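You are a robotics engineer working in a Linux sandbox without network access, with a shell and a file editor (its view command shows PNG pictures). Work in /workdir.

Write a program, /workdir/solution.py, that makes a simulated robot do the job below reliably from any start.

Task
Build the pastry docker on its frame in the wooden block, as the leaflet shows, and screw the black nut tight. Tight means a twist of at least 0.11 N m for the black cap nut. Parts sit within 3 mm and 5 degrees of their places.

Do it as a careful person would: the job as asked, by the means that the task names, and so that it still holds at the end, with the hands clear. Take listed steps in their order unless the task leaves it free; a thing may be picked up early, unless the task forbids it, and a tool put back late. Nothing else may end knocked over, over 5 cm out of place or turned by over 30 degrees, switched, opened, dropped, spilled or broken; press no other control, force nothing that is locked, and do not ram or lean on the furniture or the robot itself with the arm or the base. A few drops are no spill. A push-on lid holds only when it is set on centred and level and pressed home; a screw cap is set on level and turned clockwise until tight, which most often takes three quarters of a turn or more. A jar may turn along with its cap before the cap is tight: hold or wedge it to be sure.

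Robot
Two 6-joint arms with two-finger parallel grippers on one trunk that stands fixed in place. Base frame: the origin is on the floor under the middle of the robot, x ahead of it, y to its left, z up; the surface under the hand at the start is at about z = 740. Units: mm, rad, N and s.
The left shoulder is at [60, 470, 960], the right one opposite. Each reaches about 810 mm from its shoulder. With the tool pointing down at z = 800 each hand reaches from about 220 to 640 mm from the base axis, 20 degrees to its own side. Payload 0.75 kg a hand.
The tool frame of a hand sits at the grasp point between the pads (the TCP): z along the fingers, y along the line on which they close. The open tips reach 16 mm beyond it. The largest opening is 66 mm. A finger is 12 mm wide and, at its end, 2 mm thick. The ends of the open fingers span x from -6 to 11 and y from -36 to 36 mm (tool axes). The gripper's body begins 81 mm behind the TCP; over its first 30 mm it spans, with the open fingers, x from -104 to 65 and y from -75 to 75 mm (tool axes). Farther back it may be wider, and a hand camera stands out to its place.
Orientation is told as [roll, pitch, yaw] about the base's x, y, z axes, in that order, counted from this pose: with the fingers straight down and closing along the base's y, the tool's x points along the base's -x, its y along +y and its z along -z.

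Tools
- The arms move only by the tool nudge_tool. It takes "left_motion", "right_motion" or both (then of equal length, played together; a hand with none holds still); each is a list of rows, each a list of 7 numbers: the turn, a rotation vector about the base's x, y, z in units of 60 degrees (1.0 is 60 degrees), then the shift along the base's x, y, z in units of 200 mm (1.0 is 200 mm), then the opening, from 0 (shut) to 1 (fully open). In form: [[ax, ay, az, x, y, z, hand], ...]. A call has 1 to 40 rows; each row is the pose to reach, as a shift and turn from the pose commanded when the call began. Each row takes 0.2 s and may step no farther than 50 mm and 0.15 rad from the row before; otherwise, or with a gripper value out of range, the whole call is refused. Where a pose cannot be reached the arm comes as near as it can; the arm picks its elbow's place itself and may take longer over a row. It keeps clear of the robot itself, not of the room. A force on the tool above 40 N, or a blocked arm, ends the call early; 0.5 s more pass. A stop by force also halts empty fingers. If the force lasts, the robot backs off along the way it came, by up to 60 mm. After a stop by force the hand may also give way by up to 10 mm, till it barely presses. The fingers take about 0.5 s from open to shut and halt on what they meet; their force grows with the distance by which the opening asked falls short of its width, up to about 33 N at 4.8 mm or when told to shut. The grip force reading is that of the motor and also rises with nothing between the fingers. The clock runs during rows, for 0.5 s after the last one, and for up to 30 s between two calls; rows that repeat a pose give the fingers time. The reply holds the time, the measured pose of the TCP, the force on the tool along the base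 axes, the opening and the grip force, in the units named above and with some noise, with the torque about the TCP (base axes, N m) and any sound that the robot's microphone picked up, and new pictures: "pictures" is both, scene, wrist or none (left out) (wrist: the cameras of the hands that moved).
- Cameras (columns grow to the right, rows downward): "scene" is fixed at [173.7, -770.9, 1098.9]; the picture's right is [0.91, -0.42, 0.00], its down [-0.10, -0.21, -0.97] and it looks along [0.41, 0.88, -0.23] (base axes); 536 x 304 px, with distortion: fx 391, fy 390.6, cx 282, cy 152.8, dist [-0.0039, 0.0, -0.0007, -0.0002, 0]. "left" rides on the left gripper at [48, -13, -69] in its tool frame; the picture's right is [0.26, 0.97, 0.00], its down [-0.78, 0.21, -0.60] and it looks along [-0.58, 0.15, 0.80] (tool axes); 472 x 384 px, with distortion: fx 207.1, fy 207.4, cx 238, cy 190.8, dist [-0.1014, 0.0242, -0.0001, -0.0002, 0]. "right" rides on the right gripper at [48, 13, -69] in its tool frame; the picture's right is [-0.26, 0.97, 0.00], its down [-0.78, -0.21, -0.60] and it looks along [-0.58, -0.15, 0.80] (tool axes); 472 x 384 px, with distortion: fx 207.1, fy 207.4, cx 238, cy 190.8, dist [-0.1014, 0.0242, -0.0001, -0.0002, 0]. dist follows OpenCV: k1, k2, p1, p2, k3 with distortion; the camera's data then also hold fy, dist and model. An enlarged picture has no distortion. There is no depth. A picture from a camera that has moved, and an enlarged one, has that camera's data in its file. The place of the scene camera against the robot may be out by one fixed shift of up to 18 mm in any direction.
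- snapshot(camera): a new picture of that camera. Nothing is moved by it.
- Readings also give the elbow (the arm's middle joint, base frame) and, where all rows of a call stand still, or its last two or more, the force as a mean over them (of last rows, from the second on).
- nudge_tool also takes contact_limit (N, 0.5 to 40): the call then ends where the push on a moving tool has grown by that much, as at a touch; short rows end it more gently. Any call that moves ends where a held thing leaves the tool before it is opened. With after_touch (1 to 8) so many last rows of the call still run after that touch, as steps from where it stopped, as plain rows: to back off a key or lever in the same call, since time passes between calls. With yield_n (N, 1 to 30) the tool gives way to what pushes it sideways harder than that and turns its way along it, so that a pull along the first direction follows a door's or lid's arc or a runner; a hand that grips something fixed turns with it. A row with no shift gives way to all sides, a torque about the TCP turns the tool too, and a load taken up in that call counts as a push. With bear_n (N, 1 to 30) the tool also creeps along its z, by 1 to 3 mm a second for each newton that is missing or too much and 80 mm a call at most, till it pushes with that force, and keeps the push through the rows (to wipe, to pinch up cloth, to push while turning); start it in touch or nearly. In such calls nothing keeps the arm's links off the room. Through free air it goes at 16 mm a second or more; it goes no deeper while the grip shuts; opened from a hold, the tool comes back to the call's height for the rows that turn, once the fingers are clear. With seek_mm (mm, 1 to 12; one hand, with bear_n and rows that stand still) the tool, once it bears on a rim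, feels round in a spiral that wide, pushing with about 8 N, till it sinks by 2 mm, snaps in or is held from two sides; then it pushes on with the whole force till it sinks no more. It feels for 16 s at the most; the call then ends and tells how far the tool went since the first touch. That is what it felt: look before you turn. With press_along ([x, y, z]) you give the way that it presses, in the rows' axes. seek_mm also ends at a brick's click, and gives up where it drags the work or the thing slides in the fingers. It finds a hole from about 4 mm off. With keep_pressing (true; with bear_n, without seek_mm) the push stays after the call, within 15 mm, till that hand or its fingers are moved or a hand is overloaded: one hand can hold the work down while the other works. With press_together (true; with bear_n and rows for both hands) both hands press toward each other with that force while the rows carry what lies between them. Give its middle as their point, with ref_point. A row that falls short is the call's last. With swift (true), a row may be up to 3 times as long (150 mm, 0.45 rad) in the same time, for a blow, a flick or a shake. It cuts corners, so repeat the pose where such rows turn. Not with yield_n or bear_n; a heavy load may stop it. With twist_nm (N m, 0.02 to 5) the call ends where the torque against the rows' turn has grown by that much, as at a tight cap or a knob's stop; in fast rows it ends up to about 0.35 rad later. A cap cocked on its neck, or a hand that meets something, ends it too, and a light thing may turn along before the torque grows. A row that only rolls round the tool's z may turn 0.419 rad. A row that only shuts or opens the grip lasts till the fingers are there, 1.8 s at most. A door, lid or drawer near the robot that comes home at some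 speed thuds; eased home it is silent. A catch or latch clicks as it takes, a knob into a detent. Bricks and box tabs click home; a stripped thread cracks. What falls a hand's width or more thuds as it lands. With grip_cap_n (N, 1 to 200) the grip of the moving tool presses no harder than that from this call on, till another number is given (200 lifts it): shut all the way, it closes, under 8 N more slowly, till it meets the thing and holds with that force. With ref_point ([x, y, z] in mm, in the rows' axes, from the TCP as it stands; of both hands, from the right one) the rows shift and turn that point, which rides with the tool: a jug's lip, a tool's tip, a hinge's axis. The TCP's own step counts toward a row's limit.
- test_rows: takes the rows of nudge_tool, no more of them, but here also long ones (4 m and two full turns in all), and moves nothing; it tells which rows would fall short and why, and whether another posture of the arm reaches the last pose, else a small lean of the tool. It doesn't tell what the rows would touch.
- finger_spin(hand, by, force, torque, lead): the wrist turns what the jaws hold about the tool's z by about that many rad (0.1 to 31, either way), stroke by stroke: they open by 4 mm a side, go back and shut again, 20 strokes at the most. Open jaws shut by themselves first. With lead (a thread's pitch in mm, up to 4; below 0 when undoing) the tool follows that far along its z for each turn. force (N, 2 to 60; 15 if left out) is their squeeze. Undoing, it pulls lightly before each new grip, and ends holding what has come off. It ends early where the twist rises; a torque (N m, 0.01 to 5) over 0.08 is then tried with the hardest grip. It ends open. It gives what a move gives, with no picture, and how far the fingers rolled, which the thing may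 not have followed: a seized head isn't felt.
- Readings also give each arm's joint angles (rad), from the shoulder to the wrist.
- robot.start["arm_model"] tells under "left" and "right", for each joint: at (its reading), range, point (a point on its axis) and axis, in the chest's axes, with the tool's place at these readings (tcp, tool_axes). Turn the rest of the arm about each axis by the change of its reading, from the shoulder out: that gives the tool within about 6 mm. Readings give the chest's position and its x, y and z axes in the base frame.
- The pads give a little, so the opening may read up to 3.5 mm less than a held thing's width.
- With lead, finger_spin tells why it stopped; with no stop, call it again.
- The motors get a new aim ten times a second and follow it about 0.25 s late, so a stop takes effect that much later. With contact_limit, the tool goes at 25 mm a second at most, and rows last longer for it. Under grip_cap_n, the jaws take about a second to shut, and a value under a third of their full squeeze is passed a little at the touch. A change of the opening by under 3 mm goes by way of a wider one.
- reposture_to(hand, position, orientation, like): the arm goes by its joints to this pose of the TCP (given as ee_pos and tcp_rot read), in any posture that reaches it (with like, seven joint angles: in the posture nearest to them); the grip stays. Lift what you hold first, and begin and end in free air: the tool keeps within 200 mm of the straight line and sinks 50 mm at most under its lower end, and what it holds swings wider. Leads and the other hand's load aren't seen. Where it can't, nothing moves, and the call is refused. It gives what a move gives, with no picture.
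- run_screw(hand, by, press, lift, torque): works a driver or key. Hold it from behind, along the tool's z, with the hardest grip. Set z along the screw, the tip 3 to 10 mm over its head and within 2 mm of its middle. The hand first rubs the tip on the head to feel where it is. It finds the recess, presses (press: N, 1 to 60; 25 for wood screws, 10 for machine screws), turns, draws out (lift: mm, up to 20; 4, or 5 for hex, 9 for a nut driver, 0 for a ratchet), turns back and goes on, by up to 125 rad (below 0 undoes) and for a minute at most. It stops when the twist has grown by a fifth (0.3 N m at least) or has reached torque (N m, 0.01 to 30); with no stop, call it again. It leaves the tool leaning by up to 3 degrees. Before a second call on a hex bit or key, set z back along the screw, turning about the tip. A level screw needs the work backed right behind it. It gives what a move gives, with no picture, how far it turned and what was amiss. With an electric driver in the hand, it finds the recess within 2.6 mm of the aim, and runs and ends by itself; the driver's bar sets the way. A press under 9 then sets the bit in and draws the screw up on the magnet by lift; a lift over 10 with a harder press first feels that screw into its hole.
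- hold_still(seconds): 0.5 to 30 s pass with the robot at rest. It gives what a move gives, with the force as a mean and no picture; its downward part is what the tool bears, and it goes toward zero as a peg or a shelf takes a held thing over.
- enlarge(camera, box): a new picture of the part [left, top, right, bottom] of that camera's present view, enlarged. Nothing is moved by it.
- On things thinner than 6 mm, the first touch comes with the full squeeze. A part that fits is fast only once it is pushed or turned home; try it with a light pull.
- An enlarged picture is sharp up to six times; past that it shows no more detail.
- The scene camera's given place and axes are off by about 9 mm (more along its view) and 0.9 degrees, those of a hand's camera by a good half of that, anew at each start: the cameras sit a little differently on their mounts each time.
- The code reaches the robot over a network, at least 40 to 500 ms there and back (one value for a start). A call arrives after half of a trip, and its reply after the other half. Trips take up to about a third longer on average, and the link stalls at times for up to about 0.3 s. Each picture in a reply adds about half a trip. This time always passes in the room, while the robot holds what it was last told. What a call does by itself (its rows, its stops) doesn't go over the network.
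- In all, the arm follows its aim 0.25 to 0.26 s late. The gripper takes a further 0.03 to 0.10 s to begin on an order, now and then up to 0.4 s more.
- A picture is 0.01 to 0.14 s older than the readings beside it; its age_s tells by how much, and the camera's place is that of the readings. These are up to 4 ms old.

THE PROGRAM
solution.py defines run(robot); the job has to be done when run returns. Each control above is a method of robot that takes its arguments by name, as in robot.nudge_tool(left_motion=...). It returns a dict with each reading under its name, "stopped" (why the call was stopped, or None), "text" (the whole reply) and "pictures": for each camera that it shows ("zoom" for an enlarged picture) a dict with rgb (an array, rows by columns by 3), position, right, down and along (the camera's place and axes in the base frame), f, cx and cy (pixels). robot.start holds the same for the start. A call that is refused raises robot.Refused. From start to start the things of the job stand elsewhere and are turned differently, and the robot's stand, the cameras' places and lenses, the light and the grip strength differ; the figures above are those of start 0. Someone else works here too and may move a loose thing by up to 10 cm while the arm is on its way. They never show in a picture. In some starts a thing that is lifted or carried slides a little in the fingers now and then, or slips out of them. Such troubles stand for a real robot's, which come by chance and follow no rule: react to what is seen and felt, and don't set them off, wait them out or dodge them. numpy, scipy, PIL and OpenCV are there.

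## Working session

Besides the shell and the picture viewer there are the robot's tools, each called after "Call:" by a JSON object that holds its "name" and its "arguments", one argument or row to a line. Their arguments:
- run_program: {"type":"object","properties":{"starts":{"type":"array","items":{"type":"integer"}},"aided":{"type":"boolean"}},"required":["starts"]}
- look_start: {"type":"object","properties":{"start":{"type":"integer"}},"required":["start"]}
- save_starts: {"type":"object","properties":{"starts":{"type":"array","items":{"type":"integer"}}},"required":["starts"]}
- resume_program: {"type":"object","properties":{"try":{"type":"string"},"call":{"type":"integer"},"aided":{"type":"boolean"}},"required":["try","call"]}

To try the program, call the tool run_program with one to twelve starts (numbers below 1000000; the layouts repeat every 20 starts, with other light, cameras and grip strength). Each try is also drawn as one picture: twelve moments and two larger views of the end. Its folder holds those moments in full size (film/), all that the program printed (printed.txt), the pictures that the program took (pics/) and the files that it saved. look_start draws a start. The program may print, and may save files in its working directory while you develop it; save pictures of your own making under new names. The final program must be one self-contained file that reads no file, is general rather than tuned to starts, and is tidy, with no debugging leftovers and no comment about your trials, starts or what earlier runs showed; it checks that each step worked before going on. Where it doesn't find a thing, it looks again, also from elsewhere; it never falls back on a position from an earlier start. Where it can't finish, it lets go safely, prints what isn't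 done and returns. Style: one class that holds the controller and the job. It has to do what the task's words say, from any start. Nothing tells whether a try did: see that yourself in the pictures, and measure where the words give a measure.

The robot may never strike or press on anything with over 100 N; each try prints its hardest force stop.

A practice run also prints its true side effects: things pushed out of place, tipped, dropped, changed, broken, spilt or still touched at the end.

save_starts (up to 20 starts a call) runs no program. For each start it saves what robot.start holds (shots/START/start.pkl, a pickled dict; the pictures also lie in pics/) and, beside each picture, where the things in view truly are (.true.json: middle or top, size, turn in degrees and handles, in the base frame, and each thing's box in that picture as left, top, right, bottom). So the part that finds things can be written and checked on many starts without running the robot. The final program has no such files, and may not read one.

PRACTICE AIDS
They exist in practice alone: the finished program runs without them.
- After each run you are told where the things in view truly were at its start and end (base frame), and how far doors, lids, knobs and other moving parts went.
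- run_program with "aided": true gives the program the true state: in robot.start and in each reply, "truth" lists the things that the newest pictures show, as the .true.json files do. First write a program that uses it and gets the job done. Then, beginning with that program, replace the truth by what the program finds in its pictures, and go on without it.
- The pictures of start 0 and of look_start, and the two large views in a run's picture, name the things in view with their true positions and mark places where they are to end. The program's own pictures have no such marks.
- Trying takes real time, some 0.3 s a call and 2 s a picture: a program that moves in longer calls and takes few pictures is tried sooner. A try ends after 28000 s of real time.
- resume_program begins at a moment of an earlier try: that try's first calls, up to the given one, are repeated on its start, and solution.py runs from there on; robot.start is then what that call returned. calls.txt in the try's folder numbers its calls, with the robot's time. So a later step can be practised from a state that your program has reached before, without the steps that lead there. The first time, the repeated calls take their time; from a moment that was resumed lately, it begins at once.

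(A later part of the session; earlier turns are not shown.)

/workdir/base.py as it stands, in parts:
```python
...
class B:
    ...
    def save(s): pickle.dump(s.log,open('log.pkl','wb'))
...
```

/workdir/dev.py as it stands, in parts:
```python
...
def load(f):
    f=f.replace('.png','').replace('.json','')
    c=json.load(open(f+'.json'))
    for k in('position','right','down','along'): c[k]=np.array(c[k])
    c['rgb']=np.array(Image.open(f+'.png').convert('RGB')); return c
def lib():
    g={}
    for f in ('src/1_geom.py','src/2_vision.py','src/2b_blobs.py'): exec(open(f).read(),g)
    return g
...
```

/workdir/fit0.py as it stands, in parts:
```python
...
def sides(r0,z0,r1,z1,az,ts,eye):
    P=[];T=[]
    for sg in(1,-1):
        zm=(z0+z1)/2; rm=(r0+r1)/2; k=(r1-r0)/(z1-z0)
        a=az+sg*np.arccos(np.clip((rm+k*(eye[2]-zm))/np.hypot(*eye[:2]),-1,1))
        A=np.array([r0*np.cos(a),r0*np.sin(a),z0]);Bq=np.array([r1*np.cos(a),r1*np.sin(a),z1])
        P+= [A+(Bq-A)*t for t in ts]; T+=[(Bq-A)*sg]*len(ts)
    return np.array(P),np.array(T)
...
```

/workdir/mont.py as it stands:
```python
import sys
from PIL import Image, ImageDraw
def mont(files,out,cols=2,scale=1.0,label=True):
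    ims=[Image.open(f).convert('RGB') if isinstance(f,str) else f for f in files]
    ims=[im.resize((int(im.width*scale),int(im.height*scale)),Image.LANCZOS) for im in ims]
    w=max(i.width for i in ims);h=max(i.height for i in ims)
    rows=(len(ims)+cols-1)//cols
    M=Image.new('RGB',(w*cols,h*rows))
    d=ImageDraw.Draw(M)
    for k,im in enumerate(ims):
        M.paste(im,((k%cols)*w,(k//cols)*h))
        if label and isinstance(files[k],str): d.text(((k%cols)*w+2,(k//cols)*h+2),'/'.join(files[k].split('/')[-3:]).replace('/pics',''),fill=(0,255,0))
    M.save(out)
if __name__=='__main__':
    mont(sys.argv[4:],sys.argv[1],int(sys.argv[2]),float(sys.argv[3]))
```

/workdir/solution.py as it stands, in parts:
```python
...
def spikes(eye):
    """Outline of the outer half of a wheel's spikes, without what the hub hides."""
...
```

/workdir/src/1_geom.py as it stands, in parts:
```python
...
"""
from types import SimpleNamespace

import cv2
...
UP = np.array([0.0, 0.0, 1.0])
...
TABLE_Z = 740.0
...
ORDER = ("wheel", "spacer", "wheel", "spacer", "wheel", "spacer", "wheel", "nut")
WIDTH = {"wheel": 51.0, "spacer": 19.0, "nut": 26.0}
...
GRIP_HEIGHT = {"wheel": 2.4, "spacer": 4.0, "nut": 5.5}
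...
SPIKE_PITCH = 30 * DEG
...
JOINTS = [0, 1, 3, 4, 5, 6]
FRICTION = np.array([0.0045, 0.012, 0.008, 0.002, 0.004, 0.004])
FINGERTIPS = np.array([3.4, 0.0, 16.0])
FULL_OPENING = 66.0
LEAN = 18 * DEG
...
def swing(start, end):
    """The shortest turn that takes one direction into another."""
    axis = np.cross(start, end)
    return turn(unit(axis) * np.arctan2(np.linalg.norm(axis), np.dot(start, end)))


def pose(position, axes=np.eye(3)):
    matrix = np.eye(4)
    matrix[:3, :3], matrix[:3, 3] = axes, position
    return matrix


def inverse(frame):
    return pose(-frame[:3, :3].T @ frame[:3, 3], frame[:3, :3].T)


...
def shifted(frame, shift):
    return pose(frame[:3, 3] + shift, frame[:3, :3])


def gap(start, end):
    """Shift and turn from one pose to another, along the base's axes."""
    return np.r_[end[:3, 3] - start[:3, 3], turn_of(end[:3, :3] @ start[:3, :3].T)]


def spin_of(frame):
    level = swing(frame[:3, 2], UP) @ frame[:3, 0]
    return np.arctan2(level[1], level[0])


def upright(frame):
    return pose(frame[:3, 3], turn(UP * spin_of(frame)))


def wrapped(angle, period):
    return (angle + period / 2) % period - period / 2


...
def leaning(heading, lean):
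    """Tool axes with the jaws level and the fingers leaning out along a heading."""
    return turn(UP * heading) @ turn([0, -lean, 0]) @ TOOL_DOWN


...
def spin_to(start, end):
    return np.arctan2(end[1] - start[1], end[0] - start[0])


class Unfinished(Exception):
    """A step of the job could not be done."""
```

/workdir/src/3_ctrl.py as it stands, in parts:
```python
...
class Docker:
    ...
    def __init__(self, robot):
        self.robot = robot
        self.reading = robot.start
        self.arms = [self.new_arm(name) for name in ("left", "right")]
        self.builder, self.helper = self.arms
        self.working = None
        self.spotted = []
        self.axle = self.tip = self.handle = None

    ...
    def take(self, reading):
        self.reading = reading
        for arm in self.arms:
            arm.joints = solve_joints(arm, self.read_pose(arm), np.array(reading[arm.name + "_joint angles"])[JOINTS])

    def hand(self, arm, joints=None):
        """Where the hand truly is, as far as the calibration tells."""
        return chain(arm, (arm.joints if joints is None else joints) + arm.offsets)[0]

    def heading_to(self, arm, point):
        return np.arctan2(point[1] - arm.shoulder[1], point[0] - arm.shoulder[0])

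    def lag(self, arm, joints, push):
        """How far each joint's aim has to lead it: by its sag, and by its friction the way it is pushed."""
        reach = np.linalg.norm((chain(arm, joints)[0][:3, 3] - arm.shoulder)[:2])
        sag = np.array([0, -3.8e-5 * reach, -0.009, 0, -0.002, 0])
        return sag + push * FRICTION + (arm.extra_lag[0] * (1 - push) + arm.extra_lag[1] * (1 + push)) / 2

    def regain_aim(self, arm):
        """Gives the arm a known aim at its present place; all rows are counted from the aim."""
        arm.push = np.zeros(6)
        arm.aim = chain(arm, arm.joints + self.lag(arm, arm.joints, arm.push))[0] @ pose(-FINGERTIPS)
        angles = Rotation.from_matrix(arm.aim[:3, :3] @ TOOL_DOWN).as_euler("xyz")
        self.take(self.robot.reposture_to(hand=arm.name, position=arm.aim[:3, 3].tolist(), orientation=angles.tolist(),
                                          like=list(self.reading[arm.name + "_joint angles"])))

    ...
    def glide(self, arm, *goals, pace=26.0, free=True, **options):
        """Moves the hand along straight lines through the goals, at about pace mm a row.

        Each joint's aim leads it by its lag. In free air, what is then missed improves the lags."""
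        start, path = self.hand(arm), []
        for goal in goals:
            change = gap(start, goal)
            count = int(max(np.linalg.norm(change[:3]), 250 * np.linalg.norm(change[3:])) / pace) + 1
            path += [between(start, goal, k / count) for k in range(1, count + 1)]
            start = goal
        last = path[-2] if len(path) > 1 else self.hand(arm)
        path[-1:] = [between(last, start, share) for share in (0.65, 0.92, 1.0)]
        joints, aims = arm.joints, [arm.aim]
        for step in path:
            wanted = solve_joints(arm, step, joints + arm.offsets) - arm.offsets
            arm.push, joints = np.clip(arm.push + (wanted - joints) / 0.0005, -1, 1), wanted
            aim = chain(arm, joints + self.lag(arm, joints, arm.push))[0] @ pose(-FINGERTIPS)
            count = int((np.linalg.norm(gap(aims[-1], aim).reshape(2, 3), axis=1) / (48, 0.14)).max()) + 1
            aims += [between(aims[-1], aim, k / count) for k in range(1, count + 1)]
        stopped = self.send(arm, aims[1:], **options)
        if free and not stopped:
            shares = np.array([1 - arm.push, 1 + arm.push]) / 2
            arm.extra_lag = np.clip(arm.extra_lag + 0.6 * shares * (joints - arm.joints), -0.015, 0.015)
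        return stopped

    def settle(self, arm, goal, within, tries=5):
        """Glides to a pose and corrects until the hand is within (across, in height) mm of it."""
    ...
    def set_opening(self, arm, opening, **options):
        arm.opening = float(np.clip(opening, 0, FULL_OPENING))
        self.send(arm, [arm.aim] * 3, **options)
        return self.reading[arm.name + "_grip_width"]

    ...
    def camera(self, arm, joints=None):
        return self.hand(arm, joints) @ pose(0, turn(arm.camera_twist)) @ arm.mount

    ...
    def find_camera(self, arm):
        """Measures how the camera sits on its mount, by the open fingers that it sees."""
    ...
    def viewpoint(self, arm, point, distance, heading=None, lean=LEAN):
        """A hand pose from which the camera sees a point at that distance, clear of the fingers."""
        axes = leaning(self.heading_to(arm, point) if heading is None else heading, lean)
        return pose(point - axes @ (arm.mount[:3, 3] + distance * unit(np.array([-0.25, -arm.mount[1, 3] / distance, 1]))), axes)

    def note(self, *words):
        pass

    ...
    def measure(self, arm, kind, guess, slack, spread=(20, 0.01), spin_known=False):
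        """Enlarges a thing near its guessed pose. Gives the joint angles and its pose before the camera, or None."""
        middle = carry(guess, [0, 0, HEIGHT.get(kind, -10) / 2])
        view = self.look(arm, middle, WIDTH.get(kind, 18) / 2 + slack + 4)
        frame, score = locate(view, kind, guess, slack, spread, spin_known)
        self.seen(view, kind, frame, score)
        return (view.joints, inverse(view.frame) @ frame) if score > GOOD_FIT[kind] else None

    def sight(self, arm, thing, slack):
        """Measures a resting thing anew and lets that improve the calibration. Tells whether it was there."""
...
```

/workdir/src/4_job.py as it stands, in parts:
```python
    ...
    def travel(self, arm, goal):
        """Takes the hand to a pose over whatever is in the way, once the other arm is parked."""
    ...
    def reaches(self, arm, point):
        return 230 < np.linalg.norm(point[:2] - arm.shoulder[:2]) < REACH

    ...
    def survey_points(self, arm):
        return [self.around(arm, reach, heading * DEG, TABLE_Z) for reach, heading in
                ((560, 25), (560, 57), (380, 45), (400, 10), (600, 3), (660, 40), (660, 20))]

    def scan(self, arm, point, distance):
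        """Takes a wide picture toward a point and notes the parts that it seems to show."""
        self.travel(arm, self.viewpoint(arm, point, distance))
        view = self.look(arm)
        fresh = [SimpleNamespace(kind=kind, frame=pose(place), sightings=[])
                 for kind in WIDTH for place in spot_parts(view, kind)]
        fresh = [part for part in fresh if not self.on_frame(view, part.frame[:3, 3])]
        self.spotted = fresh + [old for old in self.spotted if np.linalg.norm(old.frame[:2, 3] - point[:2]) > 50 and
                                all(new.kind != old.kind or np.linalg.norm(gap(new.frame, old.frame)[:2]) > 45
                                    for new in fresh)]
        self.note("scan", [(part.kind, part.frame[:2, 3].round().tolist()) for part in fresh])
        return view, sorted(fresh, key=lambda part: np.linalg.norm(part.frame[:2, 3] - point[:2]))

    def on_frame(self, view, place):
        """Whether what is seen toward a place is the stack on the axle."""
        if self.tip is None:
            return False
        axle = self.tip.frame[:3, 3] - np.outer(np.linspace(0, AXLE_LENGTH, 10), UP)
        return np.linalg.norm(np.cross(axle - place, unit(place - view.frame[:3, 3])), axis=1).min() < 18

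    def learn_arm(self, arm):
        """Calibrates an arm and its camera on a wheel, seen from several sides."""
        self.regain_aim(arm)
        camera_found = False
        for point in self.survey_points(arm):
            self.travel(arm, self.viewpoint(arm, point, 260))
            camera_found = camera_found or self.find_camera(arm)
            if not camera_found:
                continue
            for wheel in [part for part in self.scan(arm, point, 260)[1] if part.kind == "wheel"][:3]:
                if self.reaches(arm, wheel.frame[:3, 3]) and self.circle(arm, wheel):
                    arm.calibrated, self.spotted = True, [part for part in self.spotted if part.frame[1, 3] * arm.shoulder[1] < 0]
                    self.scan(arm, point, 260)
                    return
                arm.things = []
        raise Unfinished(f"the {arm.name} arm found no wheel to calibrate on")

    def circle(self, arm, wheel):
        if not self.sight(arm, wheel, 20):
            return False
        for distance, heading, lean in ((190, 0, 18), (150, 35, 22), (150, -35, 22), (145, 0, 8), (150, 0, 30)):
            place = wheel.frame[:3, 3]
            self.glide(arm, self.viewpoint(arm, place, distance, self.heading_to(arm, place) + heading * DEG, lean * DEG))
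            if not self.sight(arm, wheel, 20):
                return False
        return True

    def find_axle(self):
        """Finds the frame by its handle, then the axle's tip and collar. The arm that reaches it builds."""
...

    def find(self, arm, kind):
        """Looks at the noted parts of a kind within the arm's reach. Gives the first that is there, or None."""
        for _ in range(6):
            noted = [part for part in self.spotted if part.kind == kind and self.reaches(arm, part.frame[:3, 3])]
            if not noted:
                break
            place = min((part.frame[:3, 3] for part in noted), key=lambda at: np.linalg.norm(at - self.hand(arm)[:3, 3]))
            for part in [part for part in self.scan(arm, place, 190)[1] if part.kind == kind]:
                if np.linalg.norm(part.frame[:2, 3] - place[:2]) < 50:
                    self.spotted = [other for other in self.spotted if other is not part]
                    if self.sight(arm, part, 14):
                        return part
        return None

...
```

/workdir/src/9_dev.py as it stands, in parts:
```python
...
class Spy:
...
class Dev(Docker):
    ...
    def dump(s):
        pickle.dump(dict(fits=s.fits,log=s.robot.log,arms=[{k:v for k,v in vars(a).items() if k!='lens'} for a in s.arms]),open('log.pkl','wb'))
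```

```bash
cd /workdir && python - <<'EOF'
p='src/1_geom.py'; s=open(p).read()
s=s.replace("FRICTION = np.array([0.0045, 0.012, 0.008, 0.002, 0.004, 0.004])","FRICTION = np.array([0.0046, 0.0135, 0.007, 0.0025, 0.003, 0.005])")
s=s.replace("from types import SimpleNamespace\n","from itertools import cycle\nfrom types import SimpleNamespace\n")
open(p,'w').write(s)
p='src/3_ctrl.py'; s=open(p).read()
s=s.replace("arm.extra_lag + 0.6 * shares","arm.extra_lag + 0.2 * shares")
s=s.replace("sag = np.array([0, -3.8e-5 * reach, -0.009, 0, -0.002, 0])","sag = np.array([0, -3.8e-5 * reach, -0.010, 0, -0.001, 0])")
s=s.replace('''        self.spotted = []
''','''        self.spotted, self.rejected = [], []
''')
s=s.replace("self.axle = self.tip = self.handle = None","self.tip = self.handle = None")
open(p,'w').write(s)
p='src/4_job.py'; s=open(p).read()
s=s.replace('''        fresh = [part for part in fresh if not self.on_frame(view, part.frame[:3, 3])]
''','''        fresh = [part for part in fresh if not self.on_frame(view, part.frame[:3, 3]) and
                 all(kind != part.kind or np.linalg.norm(place - part.frame[:3, 3]) > 20 for kind, place in self.rejected)]
''')
a=s.index("    def learn_arm"); b=s.index("    def circle")
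s=s[:a]+'''    def learn_arm(self, arm):
        """Calibrates an arm and its camera on a wheel, seen from several sides."""
        camera_found, noted = False, self.spotted
        for point in self.survey_points(arm):
            self.travel(arm, self.viewpoint(arm, point, 260))
            camera_found = camera_found or self.find_camera(arm)
            if not camera_found:
                continue
            for wheel in [part for part in self.scan(arm, point, 260)[1] if part.kind == "wheel"][:3]:
                if self.reaches(arm, wheel.frame[:3, 3]) and self.circle(arm, wheel):
                    arm.calibrated, self.spotted = True, noted
                    self.scan(arm, point, 280)
                    return
                arm.things = []
        raise Unfinished(f"the {arm.name} arm found no wheel to calibrate on")

'''+s[b:]
a=s.index("    def find(self")
s=s[:a]+'''    def find(self, kind):
        """Gives an arm and a part of that kind that it has just measured; the builder's parts go first."""
        sweep = [(arm, point) for arm in (self.builder, self.helper) for point in self.survey_points(arm)]
        left_to_scan = [(arm, point, distance) for distance in (280, 220) for arm, point in sweep]
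        for _ in range(60):
            noted = [(arm is self.helper, np.linalg.norm(gap(self.hand(arm), part.frame)[:3]), arm, part.frame[:3, 3])
                     for arm in self.arms for part in self.spotted
                     if part.kind == kind and self.reaches(arm, part.frame[:3, 3])]
            if noted:
                arm, place = min(noted, key=lambda entry: entry[:2])[2:]
                for part in self.scan(arm, place, 190)[1]:
                    if part.kind == kind and np.linalg.norm(part.frame[:2, 3] - place[:2]) < 50:
                        self.spotted = [other for other in self.spotted if other is not part]
                        if self.sight(arm, part, 14):
                            return arm, part
                        self.rejected.append((kind, part.frame[:3, 3]))
            elif left_to_scan:
                if len(left_to_scan) == len(sweep):
                    self.rejected = []
                self.scan(*left_to_scan.pop(0))
        raise Unfinished(f"no {kind} was found")

    # ---- handling parts

    def grasp_pose(self, arm, part):
        """Where the hand takes a part; on a wheel the fingers meet two opposite spikes."""
        heading = self.heading_to(arm, part.frame[:3, 3])
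        if part.kind == "wheel":
            heading += wrapped(spin_of(part.frame) - heading, SPIKE_PITCH)
        return pose(part.frame[:3, 3] + UP * GRIP_HEIGHT[part.kind], leaning(heading, LEAN))

    def pick(self, arm, part):
        """Grips a part and lifts it. Gives its pose in the hand, or None."""
        arm.opening = min(FULL_OPENING, WIDTH[part.kind] + 22)
        self.travel(arm, shifted(self.grasp_pose(arm, part), UP * 40))
        self.glide(arm, shifted(self.grasp_pose(arm, part), UP * 7))
        if not self.sight(arm, part, 5):
            return None
        self.settle(arm, self.grasp_pose(arm, part), (1.5, 1.2), 4)
        held = inverse(self.hand(arm)) @ part.frame
        held[1, 3] = 0
        self.set_opening(arm, 0)
        self.glide(arm, shifted(self.hand(arm), UP * 25), free=False)
        return self.check_held(arm, part.kind, held)

    def check_held(self, arm, kind, held):
        """Measures where a part sits in the fingers. None if it is not there."""
        if abs(self.reading[arm.name + "_grip_width"] - WIDTH[kind] + 2) > 5:
            return None
        found = self.measure(arm, kind, self.hand(arm) @ held, 6, (6, 0.1), True)
        if found is None:
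            return None
        held = inverse(self.hand(arm, found[0])) @ self.camera(arm, found[0]) @ found[1]
        self.note("held", held[:3, 3], "axis", held[:3, 2], "width", self.reading[arm.name + "_grip_width"])
        return held

    @staticmethod
    def holding_at(held, place, heading):
        """The hand pose that has the held part upright at a place, with the fingers along a heading."""
        axes = leaning(heading, LEAN)
        axes = swing(axes @ held[:3, 2], UP) @ axes
        return pose(place - axes @ held[:3, 3], axes)

    def release(self, arm, kind, height):
        self.set_opening(arm, WIDTH[kind] + 16)
        self.glide(arm, shifted(self.hand(arm), UP * (height - self.hand(arm)[2, 3])), free=False)
        arm.opening = FULL_OPENING

    def pass_on(self, arm, kind, held):
        """Sets the held part down on the table between the arms."""
        middle = (self.builder.shoulder + self.helper.shoulder) / 2
        spot = np.array([middle[0] + 305, middle[1], TABLE_Z])
        heading = self.heading_to(arm, spot)
        self.travel(arm, self.holding_at(held, spot + UP * 25, heading))
        for depth in (5, 10, 15):
            self.glide(arm, self.holding_at(held, spot - UP * depth, heading), pace=6, free=False)
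            self.note("set down", (self.hand(arm) @ held)[:3, 3])
            if (self.hand(arm) @ held)[2, 3] > TABLE_Z - depth + 3:
                break
        self.release(arm, kind, TABLE_Z + 50)
        self.spotted.append(SimpleNamespace(kind=kind, frame=pose(spot)))

    def fetch(self, kind):
        """Ends with a part of that kind in the builder's hand. Gives its pose there."""
        for _ in range(10):
            arm, part = self.find(kind)
            held = self.pick(arm, part)
            if held is None:
                self.release(arm, kind, TABLE_Z + 70)
                self.spotted.append(part)
            elif arm is self.builder:
                return held
            else:
                self.pass_on(arm, kind, held)
        raise Unfinished(f"a {kind} could not be picked up")

    # ---- building

    def over_tip(self, held, height):
        """The builder's pose with the held part on the axle's line, its fingers clear of the frame's bend."""
        tip = self.tip.frame[:3, 3]
        heading = (self.heading_to(self.builder, tip) + spin_to(tip, self.handle)) / 2
        return self.holding_at(held, tip + UP * height, heading)

    def from_tip(self, held):
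        """How far the held part is from the axle's line, and how high above its tip."""
        way = (self.hand(self.builder) @ held)[:3, 3] - self.tip.frame[:3, 3]
        self.note("from tip", way)
        return np.hypot(way[0], way[1]), way[2]

    def line_up(self, kind, held):
        """Measures the held part and the tip from one pose. Gives the part's pose in the hand, or None."""
        arm = self.builder
        self.travel(arm, self.over_tip(held, 44))
        held = self.check_held(arm, kind, held)
        if held is not None and not (self.sight(arm, self.tip, 6) or self.sight(arm, self.tip, 25)):
            raise Unfinished("the axle's tip is no longer seen")
        return held

    def hover(self, held):
        """Brings the held part to just above the tip, centred."""
        self.glide(self.builder, self.over_tip(held, 11))
        for _ in range(5):
            self.glide(self.builder, self.over_tip(held, 4), pace=4)
            across, height = self.from_tip(held)
            if across < 1.0 or height < -1:
                break

    def slip_on(self, held):
        """Lowers the held part lightly on the tip. Tells whether its bore took the axle."""
        self.hover(held)
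        for depth in (5, 10):
            self.glide(self.builder, self.over_tip(held, -depth), pace=3, free=False)
            across, height = self.from_tip(held)
            if height < -3.5:
                return across < 4
        return False

    def stack(self, kind, seat):
        """Puts a part on the axle and lowers it to a seat, counted from the tip. Tells whether it went on."""
        arm, held = self.builder, self.fetch(kind)
        for _ in range(8):
            held = self.line_up(kind, held)
            if held is None:
                break
            if self.slip_on(held):
                self.glide(arm, self.over_tip(held, -17), pace=6, free=False)
                seen = self.check_held(arm, kind, held)
                if seen is not None and self.from_tip(seen)[0] < 4:
                    self.glide(arm, self.over_tip(held, seat + 1), pace=10, free=False)
                    self.from_tip(held)
                    self.release(arm, kind, self.tip.frame[2, 3] + 30)
                    self.measure(arm, kind, upright(self.over_tip(held, seat) @ held), 5)
                    return True
        return False
'''
open(p,'w').write(s)
p='src/9_dev.py'; s=open(p).read()
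s+='''    def save(s,tag):
        for a in s.arms: a.lens={k:(v if k!='rgb' else np.zeros(v.shape,'uint8')) for k,v in a.lens.items()}
        st={k:v for k,v in vars(s).items() if k not in('robot','fits','reading')}
        open('state_%03d_%s.z'%(s.robot.n,tag),'wb').write(zlib.compress(pickle.dumps((s.robot.n,st))))
    def true(s,kind,near=None):
        c=[t for t in (s.robot.truth or []) if kind in t['name']]
        if c:
            near=s.hand(s.builder)[:3,3] if near is None else near
            t=min(c,key=lambda t:np.linalg.norm(np.array(t['centre'])-near)); s.note('   TRUE',t['name'],t['centre'],'tilt',t.get('tilt'),'yaw',t.get('yaw'))
import zlib,base64
def restore(robot,blob):
    d=Dev.__new__(Dev); d.fits=[]; d.robot=Spy(robot)
    d.robot.n,st=pickle.loads(zlib.decompress(base64.b64decode(blob))); vars(d).update(st)
    d.take(robot.start if 'left_ee_pos' in robot.start else d.robot.hold_still(seconds=.5)); return d
'''
open(p,'w').write(s)
EOF
cat > mk.sh <<'EOF'
#!/bin/bash
cat src/[1-8]*.py src/9_dev.py > solution.py
if [ -n "$2" ]; then echo "BLOB='$(base64 -w0 $2)'" >> solution.py; fi
cat $1 >> solution.py
python -c "import solution"
EOF
cat > x4.py <<'EOF'
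def run(robot):
    d=Dev(robot)
    try:
        for arm in d.arms: d.regain_aim(arm)
        for arm in d.arms[::-1]: d.learn_arm(arm)
        d.find_axle(); d.save('axle')
        for level,kind in enumerate(ORDER[:-1]):
            d.note('=== LEVEL',level,kind,d.stack(kind,10*level-81.5)); d.save('level%d'%level)
        d.held=d.fetch('nut'); d.held=d.line_up('nut',d.held); d.save('nut')
    finally: d.dump()
EOF
./mk.sh x4.py
```

```text
(no output)
```

Call:
{"name": "run_program", "arguments": {
  "starts": [5,12],
  "aided": true
}}

```text
start 5: the program crashed; ended at 203 s after 124 calls; force stops 0; side effects: docker wheel is still touched; picture: runs/010_start5/film.png
truly, at the start (base frame, mm): spiked wheel middle [511.0, 197.0, 754.0], turned -89.0 degrees; red spacer middle [625.0, -182.0, 754.0], turned -85.0 degrees; spiked wheel middle [511.0, -202.0, 754.0], turned -73.0 degrees; red spacer middle [624.0, 195.0, 754.0], turned -89.0 degrees; spiked wheel middle [617.0, 282.0, 754.0], turned -69.0 degrees; red spacer middle [513.0, -290.0, 754.0], turned -85.0 degrees; spiked wheel middle [622.0, -273.0, 754.0], turned -78.0 degrees; black cap nut middle [512.0, 285.0, 757.0], turned -89.0 degrees; docker frame middle [536.0, -13.0, 817.0], turned -90.0 degrees; yellow cutting board middle [569.0, -237.0, 744.0], turned -85.0 degrees; wooden assembly block middle [536.0, 0.0, 783.0], turned -90.0 degrees; yellow cutting board middle [568.0, 238.0, 744.0], turned -89.0 degrees
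truly, at the end (base frame, mm): spiked wheel middle [573.0, 65.0, 789.0], turned -134.0 degrees; red spacer middle [625.0, -182.0, 754.0], turned -85.0 degrees; spiked wheel middle [511.0, -202.0, 754.0], turned -73.0 degrees; red spacer middle [573.0, 65.0, 799.0], turned -137.0 degrees; spiked wheel middle [710.0, 18.0, 1052.0], turned -148.0 degrees; red spacer middle [371.0, 2.0, 745.0], turned -49.0 degrees; spiked wheel middle [622.0, -273.0, 754.0], turned -78.0 degrees; black cap nut middle [512.0, 282.0, 757.0], turned -89.0 degrees; docker leaflet middle [836.0, 29.0, 873.0], turned -90.0 degrees; docker frame middle [555.0, -12.0, 817.0], turned -103.0 degrees; yellow cutting board middle [569.0, -237.0, 744.0], turned -85.0 degrees; wooden assembly block middle [558.0, 1.0, 783.0], turned -103.0 degrees; yellow cutting board middle [568.0, 236.0, 744.0], turned -89.0 degrees
.79
[120 194s] calibration [-0.    0.1  -0.91  6.95 -1.29  1.58  0.8  -0.13  0.04] rms 0.79
  [121] nudge_tool: left hand out of reach, approached as far as the arm can: row 1 (row 1: joint 2 at its end (1 is at the shoulder); short by 30.0 mm and 0.14 rad)
  [122] nudge_tool: left hand out of reach, approached as far as the arm can: row 13 (row 13: joint 6 at its end (1 is at the shoulder); short by 7.0 mm and 0.07 rad)
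  [123] nudge_tool: left hand out of reach, approached as far as the arm can: row 4 (row 4: joint 2 at its end (1 is at the shoulder); short by 36.0 mm and 0.14 rad)
Traceback (most recent call last):
  File "solution.py", line 928, in run
    d.note('=== LEVEL',level,kind,d.stack(kind,10*level-81.5)); d.save('level%d'%level)
                                  ~~~~~~~^^^^^^^^^^^^^^^^^^^^
  File "solution.py", line 860, in stack
    arm, held = self.builder, self.fetch(kind)
                              ~~~~~~~~~~^^^^^^
  File "solution.py", line 806, in fetch
    held = self.pick(arm, part)
  File "solution.py", line 756, in pick
    if not self.sight(arm, part, 5):
           ~~~~~~~~~~^^^^^^^^^^^^^^
  File "solution.py", line 558, in sight
    found = self.measure(arm, thing.kind, thing.frame, slack, spread, bool(thing.sightings) and slack < 8)
  File "solution.py", line 551, in measure
    frame, score = locate(view, kind, guess, slack, spread, spin_known)
                   ~~~~~~^^^^^^^^^^^^^^^^^^^^^^^^^^^^^^^^^^^^^^^^^^^^^^
  File "solution.py", line 335, in locate
    return fit_outline(view, kind, search_outline(view, kind, guesses, slack), guess, spread)
                                   ~~~~~~~~~~~~~~^^^^^^^^^^^^^^^^^^^^^^^^^^^^
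  File "solution.py", line 266, in search_outline
    slopes = np.pad(slopes, ((0, 0), (pad, pad), (pad, pad), (0, 0)))
ValueError: index can't contain negative values

start 12: the program ran to its end; ended at 455 s after 292 calls; force stops 0; side effects: docker nut is still touched; picture: runs/010_start12/film.png
truly, at the start (base frame, mm): spiked wheel middle [508.0, 210.0, 754.0], turned -90.0 degrees; red spacer middle [625.0, -179.0, 754.0], turned -88.0 degrees; spiked wheel middle [510.0, -193.0, 754.0], turned -76.0 degrees; red spacer middle [621.0, 205.0, 754.0], turned -90.0 degrees; spiked wheel middle [616.0, 292.0, 754.0], turned -70.0 degrees; red spacer middle [509.0, -281.0, 754.0], turned -88.0 degrees; spiked wheel middle [618.0, -269.0, 754.0], turned -81.0 degrees; black cap nut middle [511.0, 298.0, 757.0], turned -90.0 degrees; docker frame middle [536.0, -13.0, 817.0], turned -90.0 degrees; yellow cutting board middle [567.0, -231.0, 744.0], turned -88.0 degrees; wooden assembly block middle [536.0, 0.0, 783.0], turned -90.0 degrees
truly, at the end (base frame, mm): spiked wheel middle [540.0, 64.0, 789.0], turned -125.0 degrees; red spacer middle [541.0, 64.0, 829.0], turned -69.0 degrees; spiked wheel middle [542.0, 64.0, 839.0], turned -65.0 degrees; red spacer middle [541.0, 64.0, 799.0], turned -131.0 degrees; spiked wheel middle [541.0, 64.0, 819.0], turned -123.0 degrees; red spacer middle [541.0, 64.0, 809.0], turned -67.0 degrees; spiked wheel middle [618.0, -269.0, 754.0], turned -81.0 degrees; black cap nut middle [518.0, 81.0, 864.0], turned -138.0 degrees; docker frame middle [538.0, -15.0, 817.0], turned -92.0 degrees; wooden assembly block middle [538.0, -1.0, 783.0], turned -91.0 degrees; yellow cutting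 board middle [566.0, 249.0, 744.0], turned -90.0 degrees; docker leaflet middle [824.0, -55.0, 873.0], turned -91.0 degrees; yellow cutting board middle [567.0, -231.0, 744.0], turned -88.0 degrees
 score 0.74
[247 381s] calibration [ 0.   -0.02 -0.21  3.28  1.13 -0.88  0.22 -0.15 -0.02] rms 0.5
[248 383s] settle [0.7  0.27 0.48] [-0.03 -0.04  0.06]
[251 386s] seen wheel [ 503.62 -183.91  770.77] axis [ 0.17 -0.16] score 0.64
[251 386s] held [-0.2  -0.22  1.95] axis [-0.3  -0.   -0.95] width 50.0
[253 394s] set down [366.32   3.34 741.7 ]
[258 406s] scan [('wheel', [649.0, -281.0]), ('wheel', [386.0, 2.0])]
[259 406s] seen wheel [388.1    0.06 742.38] axis [-0.03  0.21] score 0.64
[259 406s] calibration [-0.    0.41 -0.68 -3.99  0.61 -0.87  0.26  0.18  0.08] rms 1.65
[262 411s] seen wheel [387.76   0.89 742.23] axis [-0.09  0.11] score 0.72
[262 411s] calibration [-0.    0.36 -0.67 -3.99  0.64 -0.78  0.23  0.21  0.08] rms 1.6
[263 414s] settle [-1.56  0.11 -1.5 ] [ 0.13 -0.1  -0.2 ]
[264 415s] settle [-1.23  0.24  0.3 ] [ 0.14 -0.1  -0.19]
[267 418s] seen wheel [390.93  -0.73 767.94] axis [-1.98 -0.47] score 0.67
[267 418s] held [1.91 0.22 0.7 ] axis [-0.31 -0.04 -0.95] width 50.0
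[269 422s] seen wheel [550.35  77.23 912.03] axis [ 0.   -0.25] score 0.61
[269 422s] held [1.92 0.21 0.78] axis [-0.31 -0.04 -0.95] width 50.0
[270 422s] seen tip [550.74  76.7  867.09] axis [ 1.18 -0.19] score 0.79
[270 422s] calibration [-0.    0.4  -0.8  -3.98  0.71 -0.76  0.22  0.23  0.08] rms 1.67
[272 426s] from tip [ 0.71 -0.51  7.41]
[273 428s] from tip [-1.96  0.57 -9.63]
[275 430s] seen wheel [551.79  76.29 849.89] axis [ 0.54 -1.11] score 0.67
[275 430s] held [2.02 0.22 0.77] axis [-0.33 -0.04 -0.94] width 50.0
[275 430s] from tip [  0.52   0.45 -17.16]
[276 432s] from tip [  0.31   0.27 -20.04]
[279 435s] seen wheel [551.29  76.74 836.01] axis [ 1.44 -0.01] score 0.69
[279 435s] === LEVEL 6 wheel True
[281 439s] scan [('nut', [519.0, 308.0])]
[282 439s] seen nut [515.35 308.24 751.78] axis [-1.39 -0.08] score 0.64
[282 439s] calibration [-0.    0.4  -0.8  -3.98  0.71 -0.76  0.22  0.23  0.08] rms 1.67
[285 445s] seen nut [515.96 307.91 750.76] axis [-2.44  0.23] score 0.51
[286 446s] settle [ 0.78  0.51 -0.73] [0.15 0.17 0.19]
[289 449s] seen nut [517.52 306.07 776.07] axis [-4.63  0.85] score 0.43
[289 449s] held [0.5  0.23 5.49] axis [-0.24 -0.02 -0.97] width 24.5
[291 454s] seen nut [526.12  93.64 858.7 ] axis [ 8.15 -5.76] score 0.45
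[291 454s] held [0.67 0.06 5.93] axis [-0.24 -0.01 -0.97] width 24.2
[292 454s] seen tip [551.88  75.63 867.25] axis [1.56 0.05] score 0.83
[292 454s] calibration [-0.    0.59 -1.21 -3.92  0.88 -0.69  0.14  0.28  0.08] rms 1.78
```

```bash
cd /workdir; cut -c1-200 runs/010_start5/printed.txt | grep -v -e calibration -e settle | tail -62 | head -42; echo; cut -c1-160 runs/010_start12/printed.txt | grep -e "from tip" -e LEVEL -e "seen tip" -e STOP -e nudge -e "set down" -e scan
```

```text
[77 123s] held [1.87 0.49 3.89] axis [-0.31 -0.01 -0.95] width 17.9
[78 123s] seen tip [529.41  38.89 865.38] axis [ 0.45 -0.21] score 0.74
[80 128s] from tip [-0.04  0.28  0.84]
[81 129s] from tip [ 0.73  1.06 -2.92]
[82 131s] from tip [ -0.54   1.02 -12.52]
[84 132s] seen spacer [530.68  38.11 852.14] axis [-0.06  0.23] score 0.73
[84 132s] held [1.83 0.5  3.95] axis [-0.31 -0.01 -0.95] width 17.9
[84 132s] from tip [  0.99   0.28 -13.28]
[85 135s] from tip [ -0.37   0.9  -71.5 ]
[88 139s] seen spacer [527.71  38.91 794.88] axis [0.03 0.06] score 0.6
[88 139s] === LEVEL 1 spacer True
[90 144s] scan [('wheel', [622.0, 253.0])]
[91 144s] seen wheel [618.61 253.88 750.82] axis [-0.1  0.1] score 0.72
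[94 150s] seen wheel [618.4  254.56 750.82] axis [-0.02 -0.03] score 0.69
[98 155s] seen wheel [619.59 256.63 777.87] axis [-0.9  -4.48] score 0.71
[98 155s] held [-0.69  0.71  0.34] axis [-0.3  -0.08 -0.95] width 49.9
[100 160s] seen wheel [495.78  60.51 819.23] axis [ 15.45 -10.56] score 0.16
[100 160s] === LEVEL 2 wheel False
  [101] nudge_tool: left hand out of reach, approached as far as the arm can: row 3 (row 3: joint 2 at its end (1 is at the shoulder); short by 8.0 mm and 0.035 rad)
[104 167s] scan [('wheel', [628.0, -270.0]), ('wheel', [506.0, -196.0]), ('spacer', [631.0, -175.0]), ('spacer', [513.0, -287.0])]
[105 167s] seen spacer [ 509.47 -288.39  751.27] axis [ 0.09 -0.02] score 0.62
[108 172s] seen spacer [ 508.99 -288.92  751.1 ] axis [0.58 0.16] score 0.66
[112 177s] seen spacer [ 508.81 -289.34  775.68] axis [0.21 0.84] score 0.64
[112 177s] held [ 0.57 -0.16  3.11] axis [-0.31  0.01 -0.95] width 17.3
[114 185s] set down [367.48   4.04 743.22]
  [118] nudge_tool: left hand out of reach, approached as far as the arm can: row 1 (row 1: joint 2 at its end (1 is at the shoulder); short by 17.0 mm and 0.035 rad)
[119 194s] scan [('wheel', [526.0, 36.0]), ('spacer', [362.0, 13.0])]
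[120 194s] seen spacer [353.68 -10.73 732.47] axis [ 0.33 -0.85] score 0.79
  [121] nudge_tool: left hand out of reach, approached as far as the arm can: row 1 (row 1: joint 2 at its end (1 is at the shoulder); short by 30.0 mm and 0.14 rad)
  [122] nudge_tool: left hand out of reach, approached as far as the arm can: row 13 (row 13: joint 6 at its end (1 is at the shoulder); short by 7.0 mm and 0.07 rad)
  [123] nudge_tool: left hand out of reach, approached as far as the arm can: row 4 (row 4: joint 2 at its end (1 is at the shoulder); short by 36.0 mm and 0.14 rad)
Traceback (most recent call last):
  File "solution.py", line 928, in run
    d.note('=== LEVEL',level,kind,d.stack(kind,10*level-81.5)); d.save('level%d'%level)
                                  ~~~~~~~^^^^^^^^^^^^^^^^^^^^
  File "solution.py", line 860, in stack
    arm, held = self.builder, self.fetch(kind)
                              ~~~~~~~~~~^^^^^^

[6 7s] scan [('wheel', [629.0, -268.0]), ('wheel', [514.0, -194.0]), ('spacer', [606.0, 186.0]), ('spacer', [631.0, -174.0]), ('spacer', [516.0, -283.0])]
[19 29s] scan [('wheel', [616.0, -256.0]), ('wheel', [504.0, -181.0]), ('spacer', [622.0, -164.0]), ('spacer', [504.0, -270.0])]
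[24 37s] scan [('wheel', [611.0, 291.0]), ('wheel', [510.0, 200.0]), ('spacer', [626.0, 202.0]), ('nut', [507.0, 293.0])]
[37 58s] scan [('wheel', [620.0, 306.0]), ('wheel', [511.0, 223.0]), ('spacer', [626.0, 218.0]), ('nut', [514.0, 312.0])]
[39 62s] scan [('wheel', [635.0, -266.0]), ('wheel', [524.0, -189.0]), ('wheel', [519.0, 222.0]), ('spacer', [635.0, 218.0]), ('nut', [569.0, -24.0])]
[42 66s] seen tip [544.91  78.21 862.76] axis [-0.1  -0.36] score 0.71
[44 69s] scan [('wheel', [512.0, 222.0]), ('spacer', [627.0, 217.0]), ('nut', [514.0, 311.0])]
[55 84s] seen tip [544.63  78.11 863.89] axis [ 0.03 -0.16] score 0.82
[57 88s] from tip [0.31 0.86 1.47]
[58 90s] from tip [ 2.96 -0.03  1.08]
[59 91s] from tip [ 4.68 -1.5   0.29]
[62 93s] seen tip [545.06  78.18 863.85] axis [ 0.01 -0.07] score 0.87
[64 97s] from tip [-0.23 -0.19  2.12]
[65 99s] from tip [ 2.   -0.   -1.07]
[66 101s] from tip [  0.52   1.35 -11.03]
[68 102s] from tip [  0.71   0.47 -15.35]
[69 106s] from tip [ -1.33  -0.44 -79.36]
[72 109s] === LEVEL 0 wheel True
[74 113s] scan [('wheel', [620.0, 307.0]), ('spacer', [627.0, 219.0])]
[85 126s] seen tip [548.06  77.69 864.34] axis [1.14 0.23] score 0.85
[87 131s] from tip [0.12 0.22 3.03]
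[88 132s] from tip [-0.49  0.9  -6.74]
[90 134s] from tip [  0.33  -0.21 -12.06]
[91 137s] from tip [ -1.1    0.53 -71.27]
[94 140s] === LEVEL 1 spacer True
[96 144s] scan [('wheel', [619.0, 306.0])]
[108 161s] seen tip [549.96  77.26 865.03] axis [1.18 0.04] score 0.8
[110 165s] from tip [-1.31 -0.09  2.48]
[111 166s] from tip [-0.29 -1.06  2.64]
[112 167s] from tip [ 0.01 -0.2   3.55]
[113 169s] from tip [ 1.41 -0.79  0.28]
[114 171s] from tip [ 1.35 -0.69 -6.54]
[118 175s] === LEVEL 2 wheel False
[121 182s] scan [('wheel', [620.0, -255.0]), ('wheel', [507.0, -178.0]), ('spacer', [626.0, -161.0]), ('spacer', [507.0, -269.0])]
[131 198s] set down [368.     2.92 741.68]
[136 210s] scan [('wheel', [645.0, -277.0]), ('wheel', [531.0, -196.0]), ('spacer', [648.0, -180.0]), ('spacer', [387.0, 2.0])]
[144 221s] scan [('wheel', [644.0, -276.0]), ('wheel', [530.0, -195.0]), ('wheel', [404.0, -19.0]), ('spacer', [650.0, -180.0]), ('spacer', [380.0, 10.0])]
[156 236s] seen tip [548.75  77.96 864.85] axis [ 0.67 -0.09] score 0.83
[158 240s] from tip [1.41 0.2  5.22]
[159 242s] from tip [ 0.23 -0.02  3.7 ]
[160 244s] from tip [-2.03  0.97 -9.11]
[162 245s] from tip [  0.11   0.22 -18.53]
[163 247s] from tip [  0.12  -1.01 -50.38]
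[166 250s] === LEVEL 3 spacer True
[168 254s] scan [('wheel', [645.0, -274.0]), ('wheel', [529.0, -193.0]), ('wheel', [405.0, -18.0]), ('spacer', [649.0, -179.0])]
[180 270s] seen tip [551.15  77.23 865.51] axis [1.48 0.06] score 0.77
[182 274s] from tip [ 0.04 -0.24  4.35]
[183 276s] from tip [ 2.4  -1.33 -0.1 ]
[184 278s] from tip [ 3.59 -1.71  0.17]
[187 280s] seen tip [549.42  76.95 865.04] axis [ 0.96 -0.12] score 0.74
[189 284s] from tip [ 0.11 -0.03  3.98]
[190 286s] from tip [ 1.93 -0.41 -0.28]
[191 287s] from tip [ 0.87  0.32 -9.4 ]
[193 289s] from tip [  0.65   0.91 -17.66]
[194 291s] from tip [  1.09  -0.36 -38.96]
[197 294s] === LEVEL 4 wheel True
[200 303s] scan [('wheel', [614.0, -259.0]), ('spacer', [619.0, -164.0])]
[212 324s] set down [366.13   2.86 741.5 ]
[217 336s] scan [('wheel', [648.0, -281.0]), ('wheel', [533.0, -199.0]), ('spacer', [385.0, 1.0])]
[229 351s] seen tip [549.61  76.63 866.39] axis [ 0.73 -0.2 ] score 0.83
[231 355s] from tip [-0.58  1.23  1.65]
[232 357s] from tip [-1.33  0.73  2.37]
[233 358s] from tip [-0.06 -0.39  2.44]
[234 360s] from tip [-0.23 -0.24 -4.99]
[236 361s] from tip [  0.12   0.26 -17.04]
[237 363s] from tip [  1.26  -0.16 -28.83]
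[240 366s] === LEVEL 5 spacer True
[243 375s] scan [('wheel', [616.0, -258.0]), ('wheel', [505.0, -181.0])]
[253 394s] set down [366.32   3.34 741.7 ]
[258 406s] scan [('wheel', [649.0, -281.0]), ('wheel', [386.0, 2.0])]
[270 422s] seen tip [550.74  76.7  867.09] axis [ 1.18 -0.19] score 0.79
[272 426s] from tip [ 0.71 -0.51  7.41]
[273 428s] from tip [-1.96  0.57 -9.63]
[275 430s] from tip [  0.52   0.45 -17.16]
[276 432s] from tip [  0.31   0.27 -20.04]
[279 435s] === LEVEL 6 wheel True
[281 439s] scan [('nut', [519.0, 308.0])]
[292 454s] seen tip [551.88  75.63 867.25] axis [1.56 0.05] score 0.83
```

View /workdir/runs/010_start12/film.png

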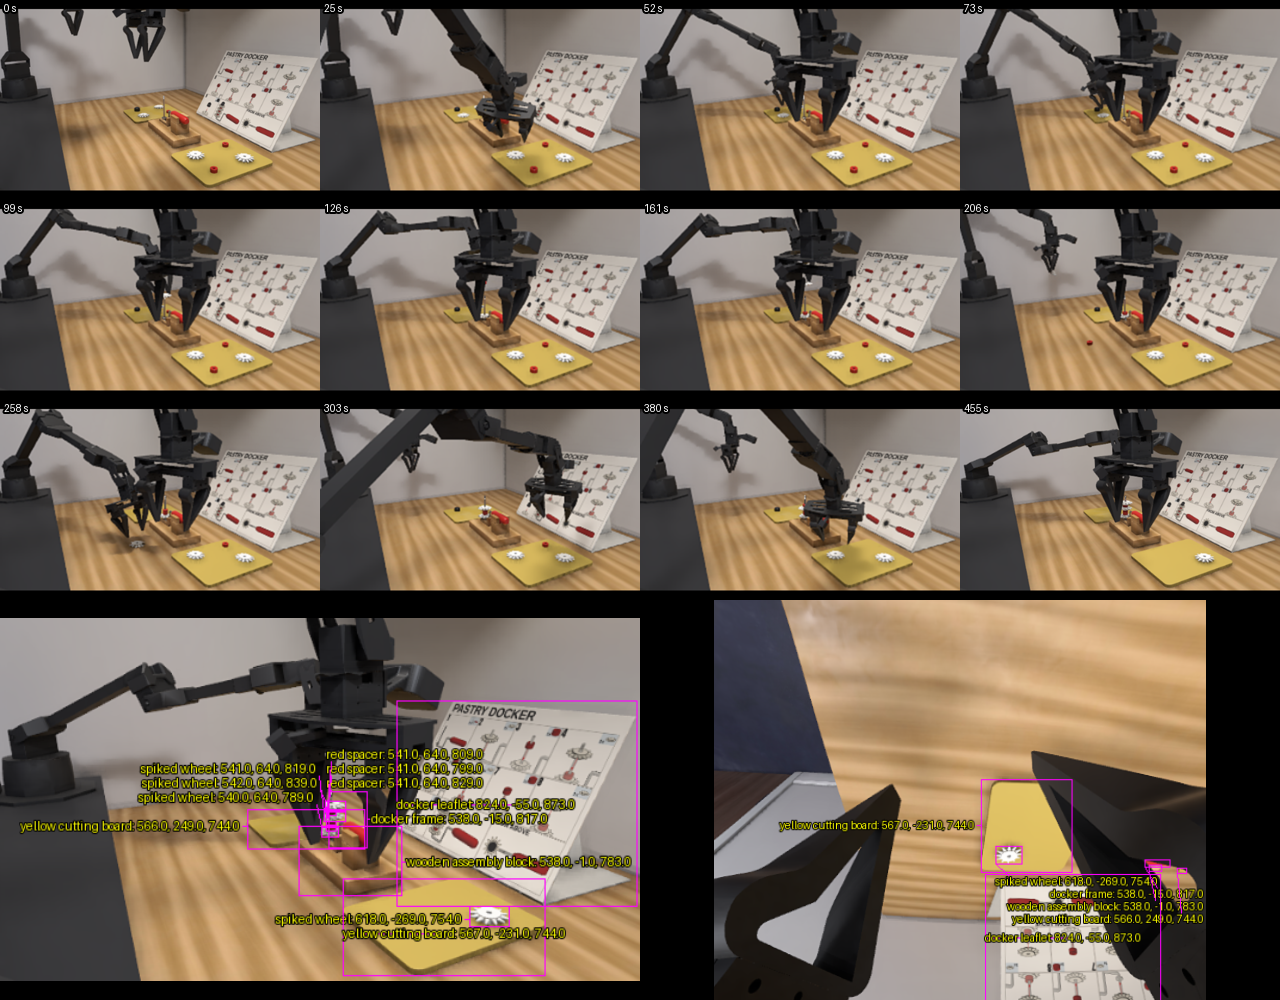

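```bash
cd /workdir && grep -E "^\[(9[6-9]|10[0-9]|11[0-8]) " runs/010_start12/printed.txt | grep -v calib| cut -c1-150; cd runs/010_start12; python ../../mont.py ../../v/a.png 4 0.8 fit_10[0-9]* fit_11[0-9]* fit_275* fit_279* fit_28[2-9]* fit_291*; cd ../..; python - <<'EOF'
import pickle,numpy as np
np.set_printoptions(precision=1,suppress=True,linewidth=200)
for r,n in(('runs/010_start5',99),('runs/010_start12',290)):
    D=pickle.load(open(r+'/log.pkl','rb'))
    for e in D['log']:
        if e[0]==n: print(np.array(e[2]['left_motion'])[-9:]*[60,60,60,200,200,200,66]); print(e[3]['left_ee_pos'],e[3]['left_joint angles'])
print(pickle.load(open('shots/0/start.pkl','rb'))['arm_model']['left']['range'])
EOF
```

```text
[96 144s] scan [('wheel', [619.0, 306.0])]
[97 144s] seen wheel [618.7  306.49 746.74] axis [0.03 0.01] score 0.72
[100 150s] seen wheel [617.96 306.41 747.33] axis [ 0.1  -0.08] score 0.75
[101 152s] settle [-1.28 -0.21 -2.37] [ 0.12  0.27 -0.41]
[102 153s] settle [-0.07 -0.07  0.17] [ 0.21  0.02 -0.37]
[105 156s] seen wheel [620.3  305.59 773.11] axis [-0.65 -0.21] score 0.76
[105 156s] held [0.51 0.11 1.73] axis [-0.31 -0.01 -0.95] width 49.8
[107 161s] seen wheel [548.39  74.42 904.49] axis [0.58 0.35] score 0.72
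[107 161s] held [1.44 0.06 5.1 ] axis [-0.31 -0.   -0.95] width 49.8
[108 161s] seen tip [549.96  77.26 865.03] axis [1.18 0.04] score 0.8
[110 165s] from tip [-1.31 -0.09  2.48]
[111 166s] from tip [-0.29 -1.06  2.64]
[112 167s] from tip [ 0.01 -0.2   3.55]
[113 169s] from tip [ 1.41 -0.79  0.28]
[114 171s] from tip [ 1.35 -0.69 -6.54]
[116 172s] seen wheel [549.33  84.54 857.34] axis [ 1.53 -4.71] score 0.12
[118 175s] seen wheel [549.74  78.04 903.42] axis [ 1.26 -4.56] score 0.16
[118 175s] === LEVEL 2 wheel False
[[   0.5    5.3  -31.5  -54.7 -124.8   97.4    0. ]
 [   0.4    5.9  -36.1  -61.5 -142.8   97.1    0. ]
 [   0.4    6.4  -40.7  -68.2 -160.7   96.7    0. ]
 [   0.3    7.   -45.2  -74.9 -178.7   96.4    0. ]
 [   0.2    7.5  -49.4  -81.6 -196.6  103.2    0. ]
 [   0.5   10.   -53.   -95.4 -208.7  103.9    0. ]
 [   1.9   17.7  -51.9 -108.1 -198.8   59.1    0. ]
 [   2.4   20.2  -51.6 -112.9 -195.    45.7    0. ]
 [   2.5   19.8  -51.9 -111.4 -195.6   43.4    0. ]]
[516.1, 81.1, 848.6] [0.674, 1.199, 0.0, 0.258, 0.096, 1.686, -0.487]
[[   1.5    2.8  -32.3   14.7 -156.5  108.4    0. ]
 [   1.7    2.9  -36.3   17.1 -175.8  109.1    0. ]
 [   1.9    3.   -40.3   19.4 -195.1  109.8    0. ]
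 [   2.1    3.1  -44.5   21.4 -214.2  120.2    0. ]
 [   3.3    7.5  -47.    12.4 -216.1  103.9    0. ]
 [   4.5   12.   -49.3    3.3 -218.    87.7    0. ]
 [   4.5   12.   -49.3    3.3 -218.    87.5    0. ]
 [   4.    10.   -49.3    5.3 -219.6  105.     0. ]
 [   4.5   12.3  -49.3    2.8 -217.6   85.8    0. ]]
[520.8, 81.7, 886.7] [0.635, 1.117, 0.0, 0.307, 0.197, 1.67, -0.449]
[[-3.05433, 3.05433], [-1.81514, 1.22173], [0.0, 0.0], [0.03491, 3.10669], [-3.05433, 3.05433], [-1.8326, 2.19911], [-3.05433, 3.05433]]
```

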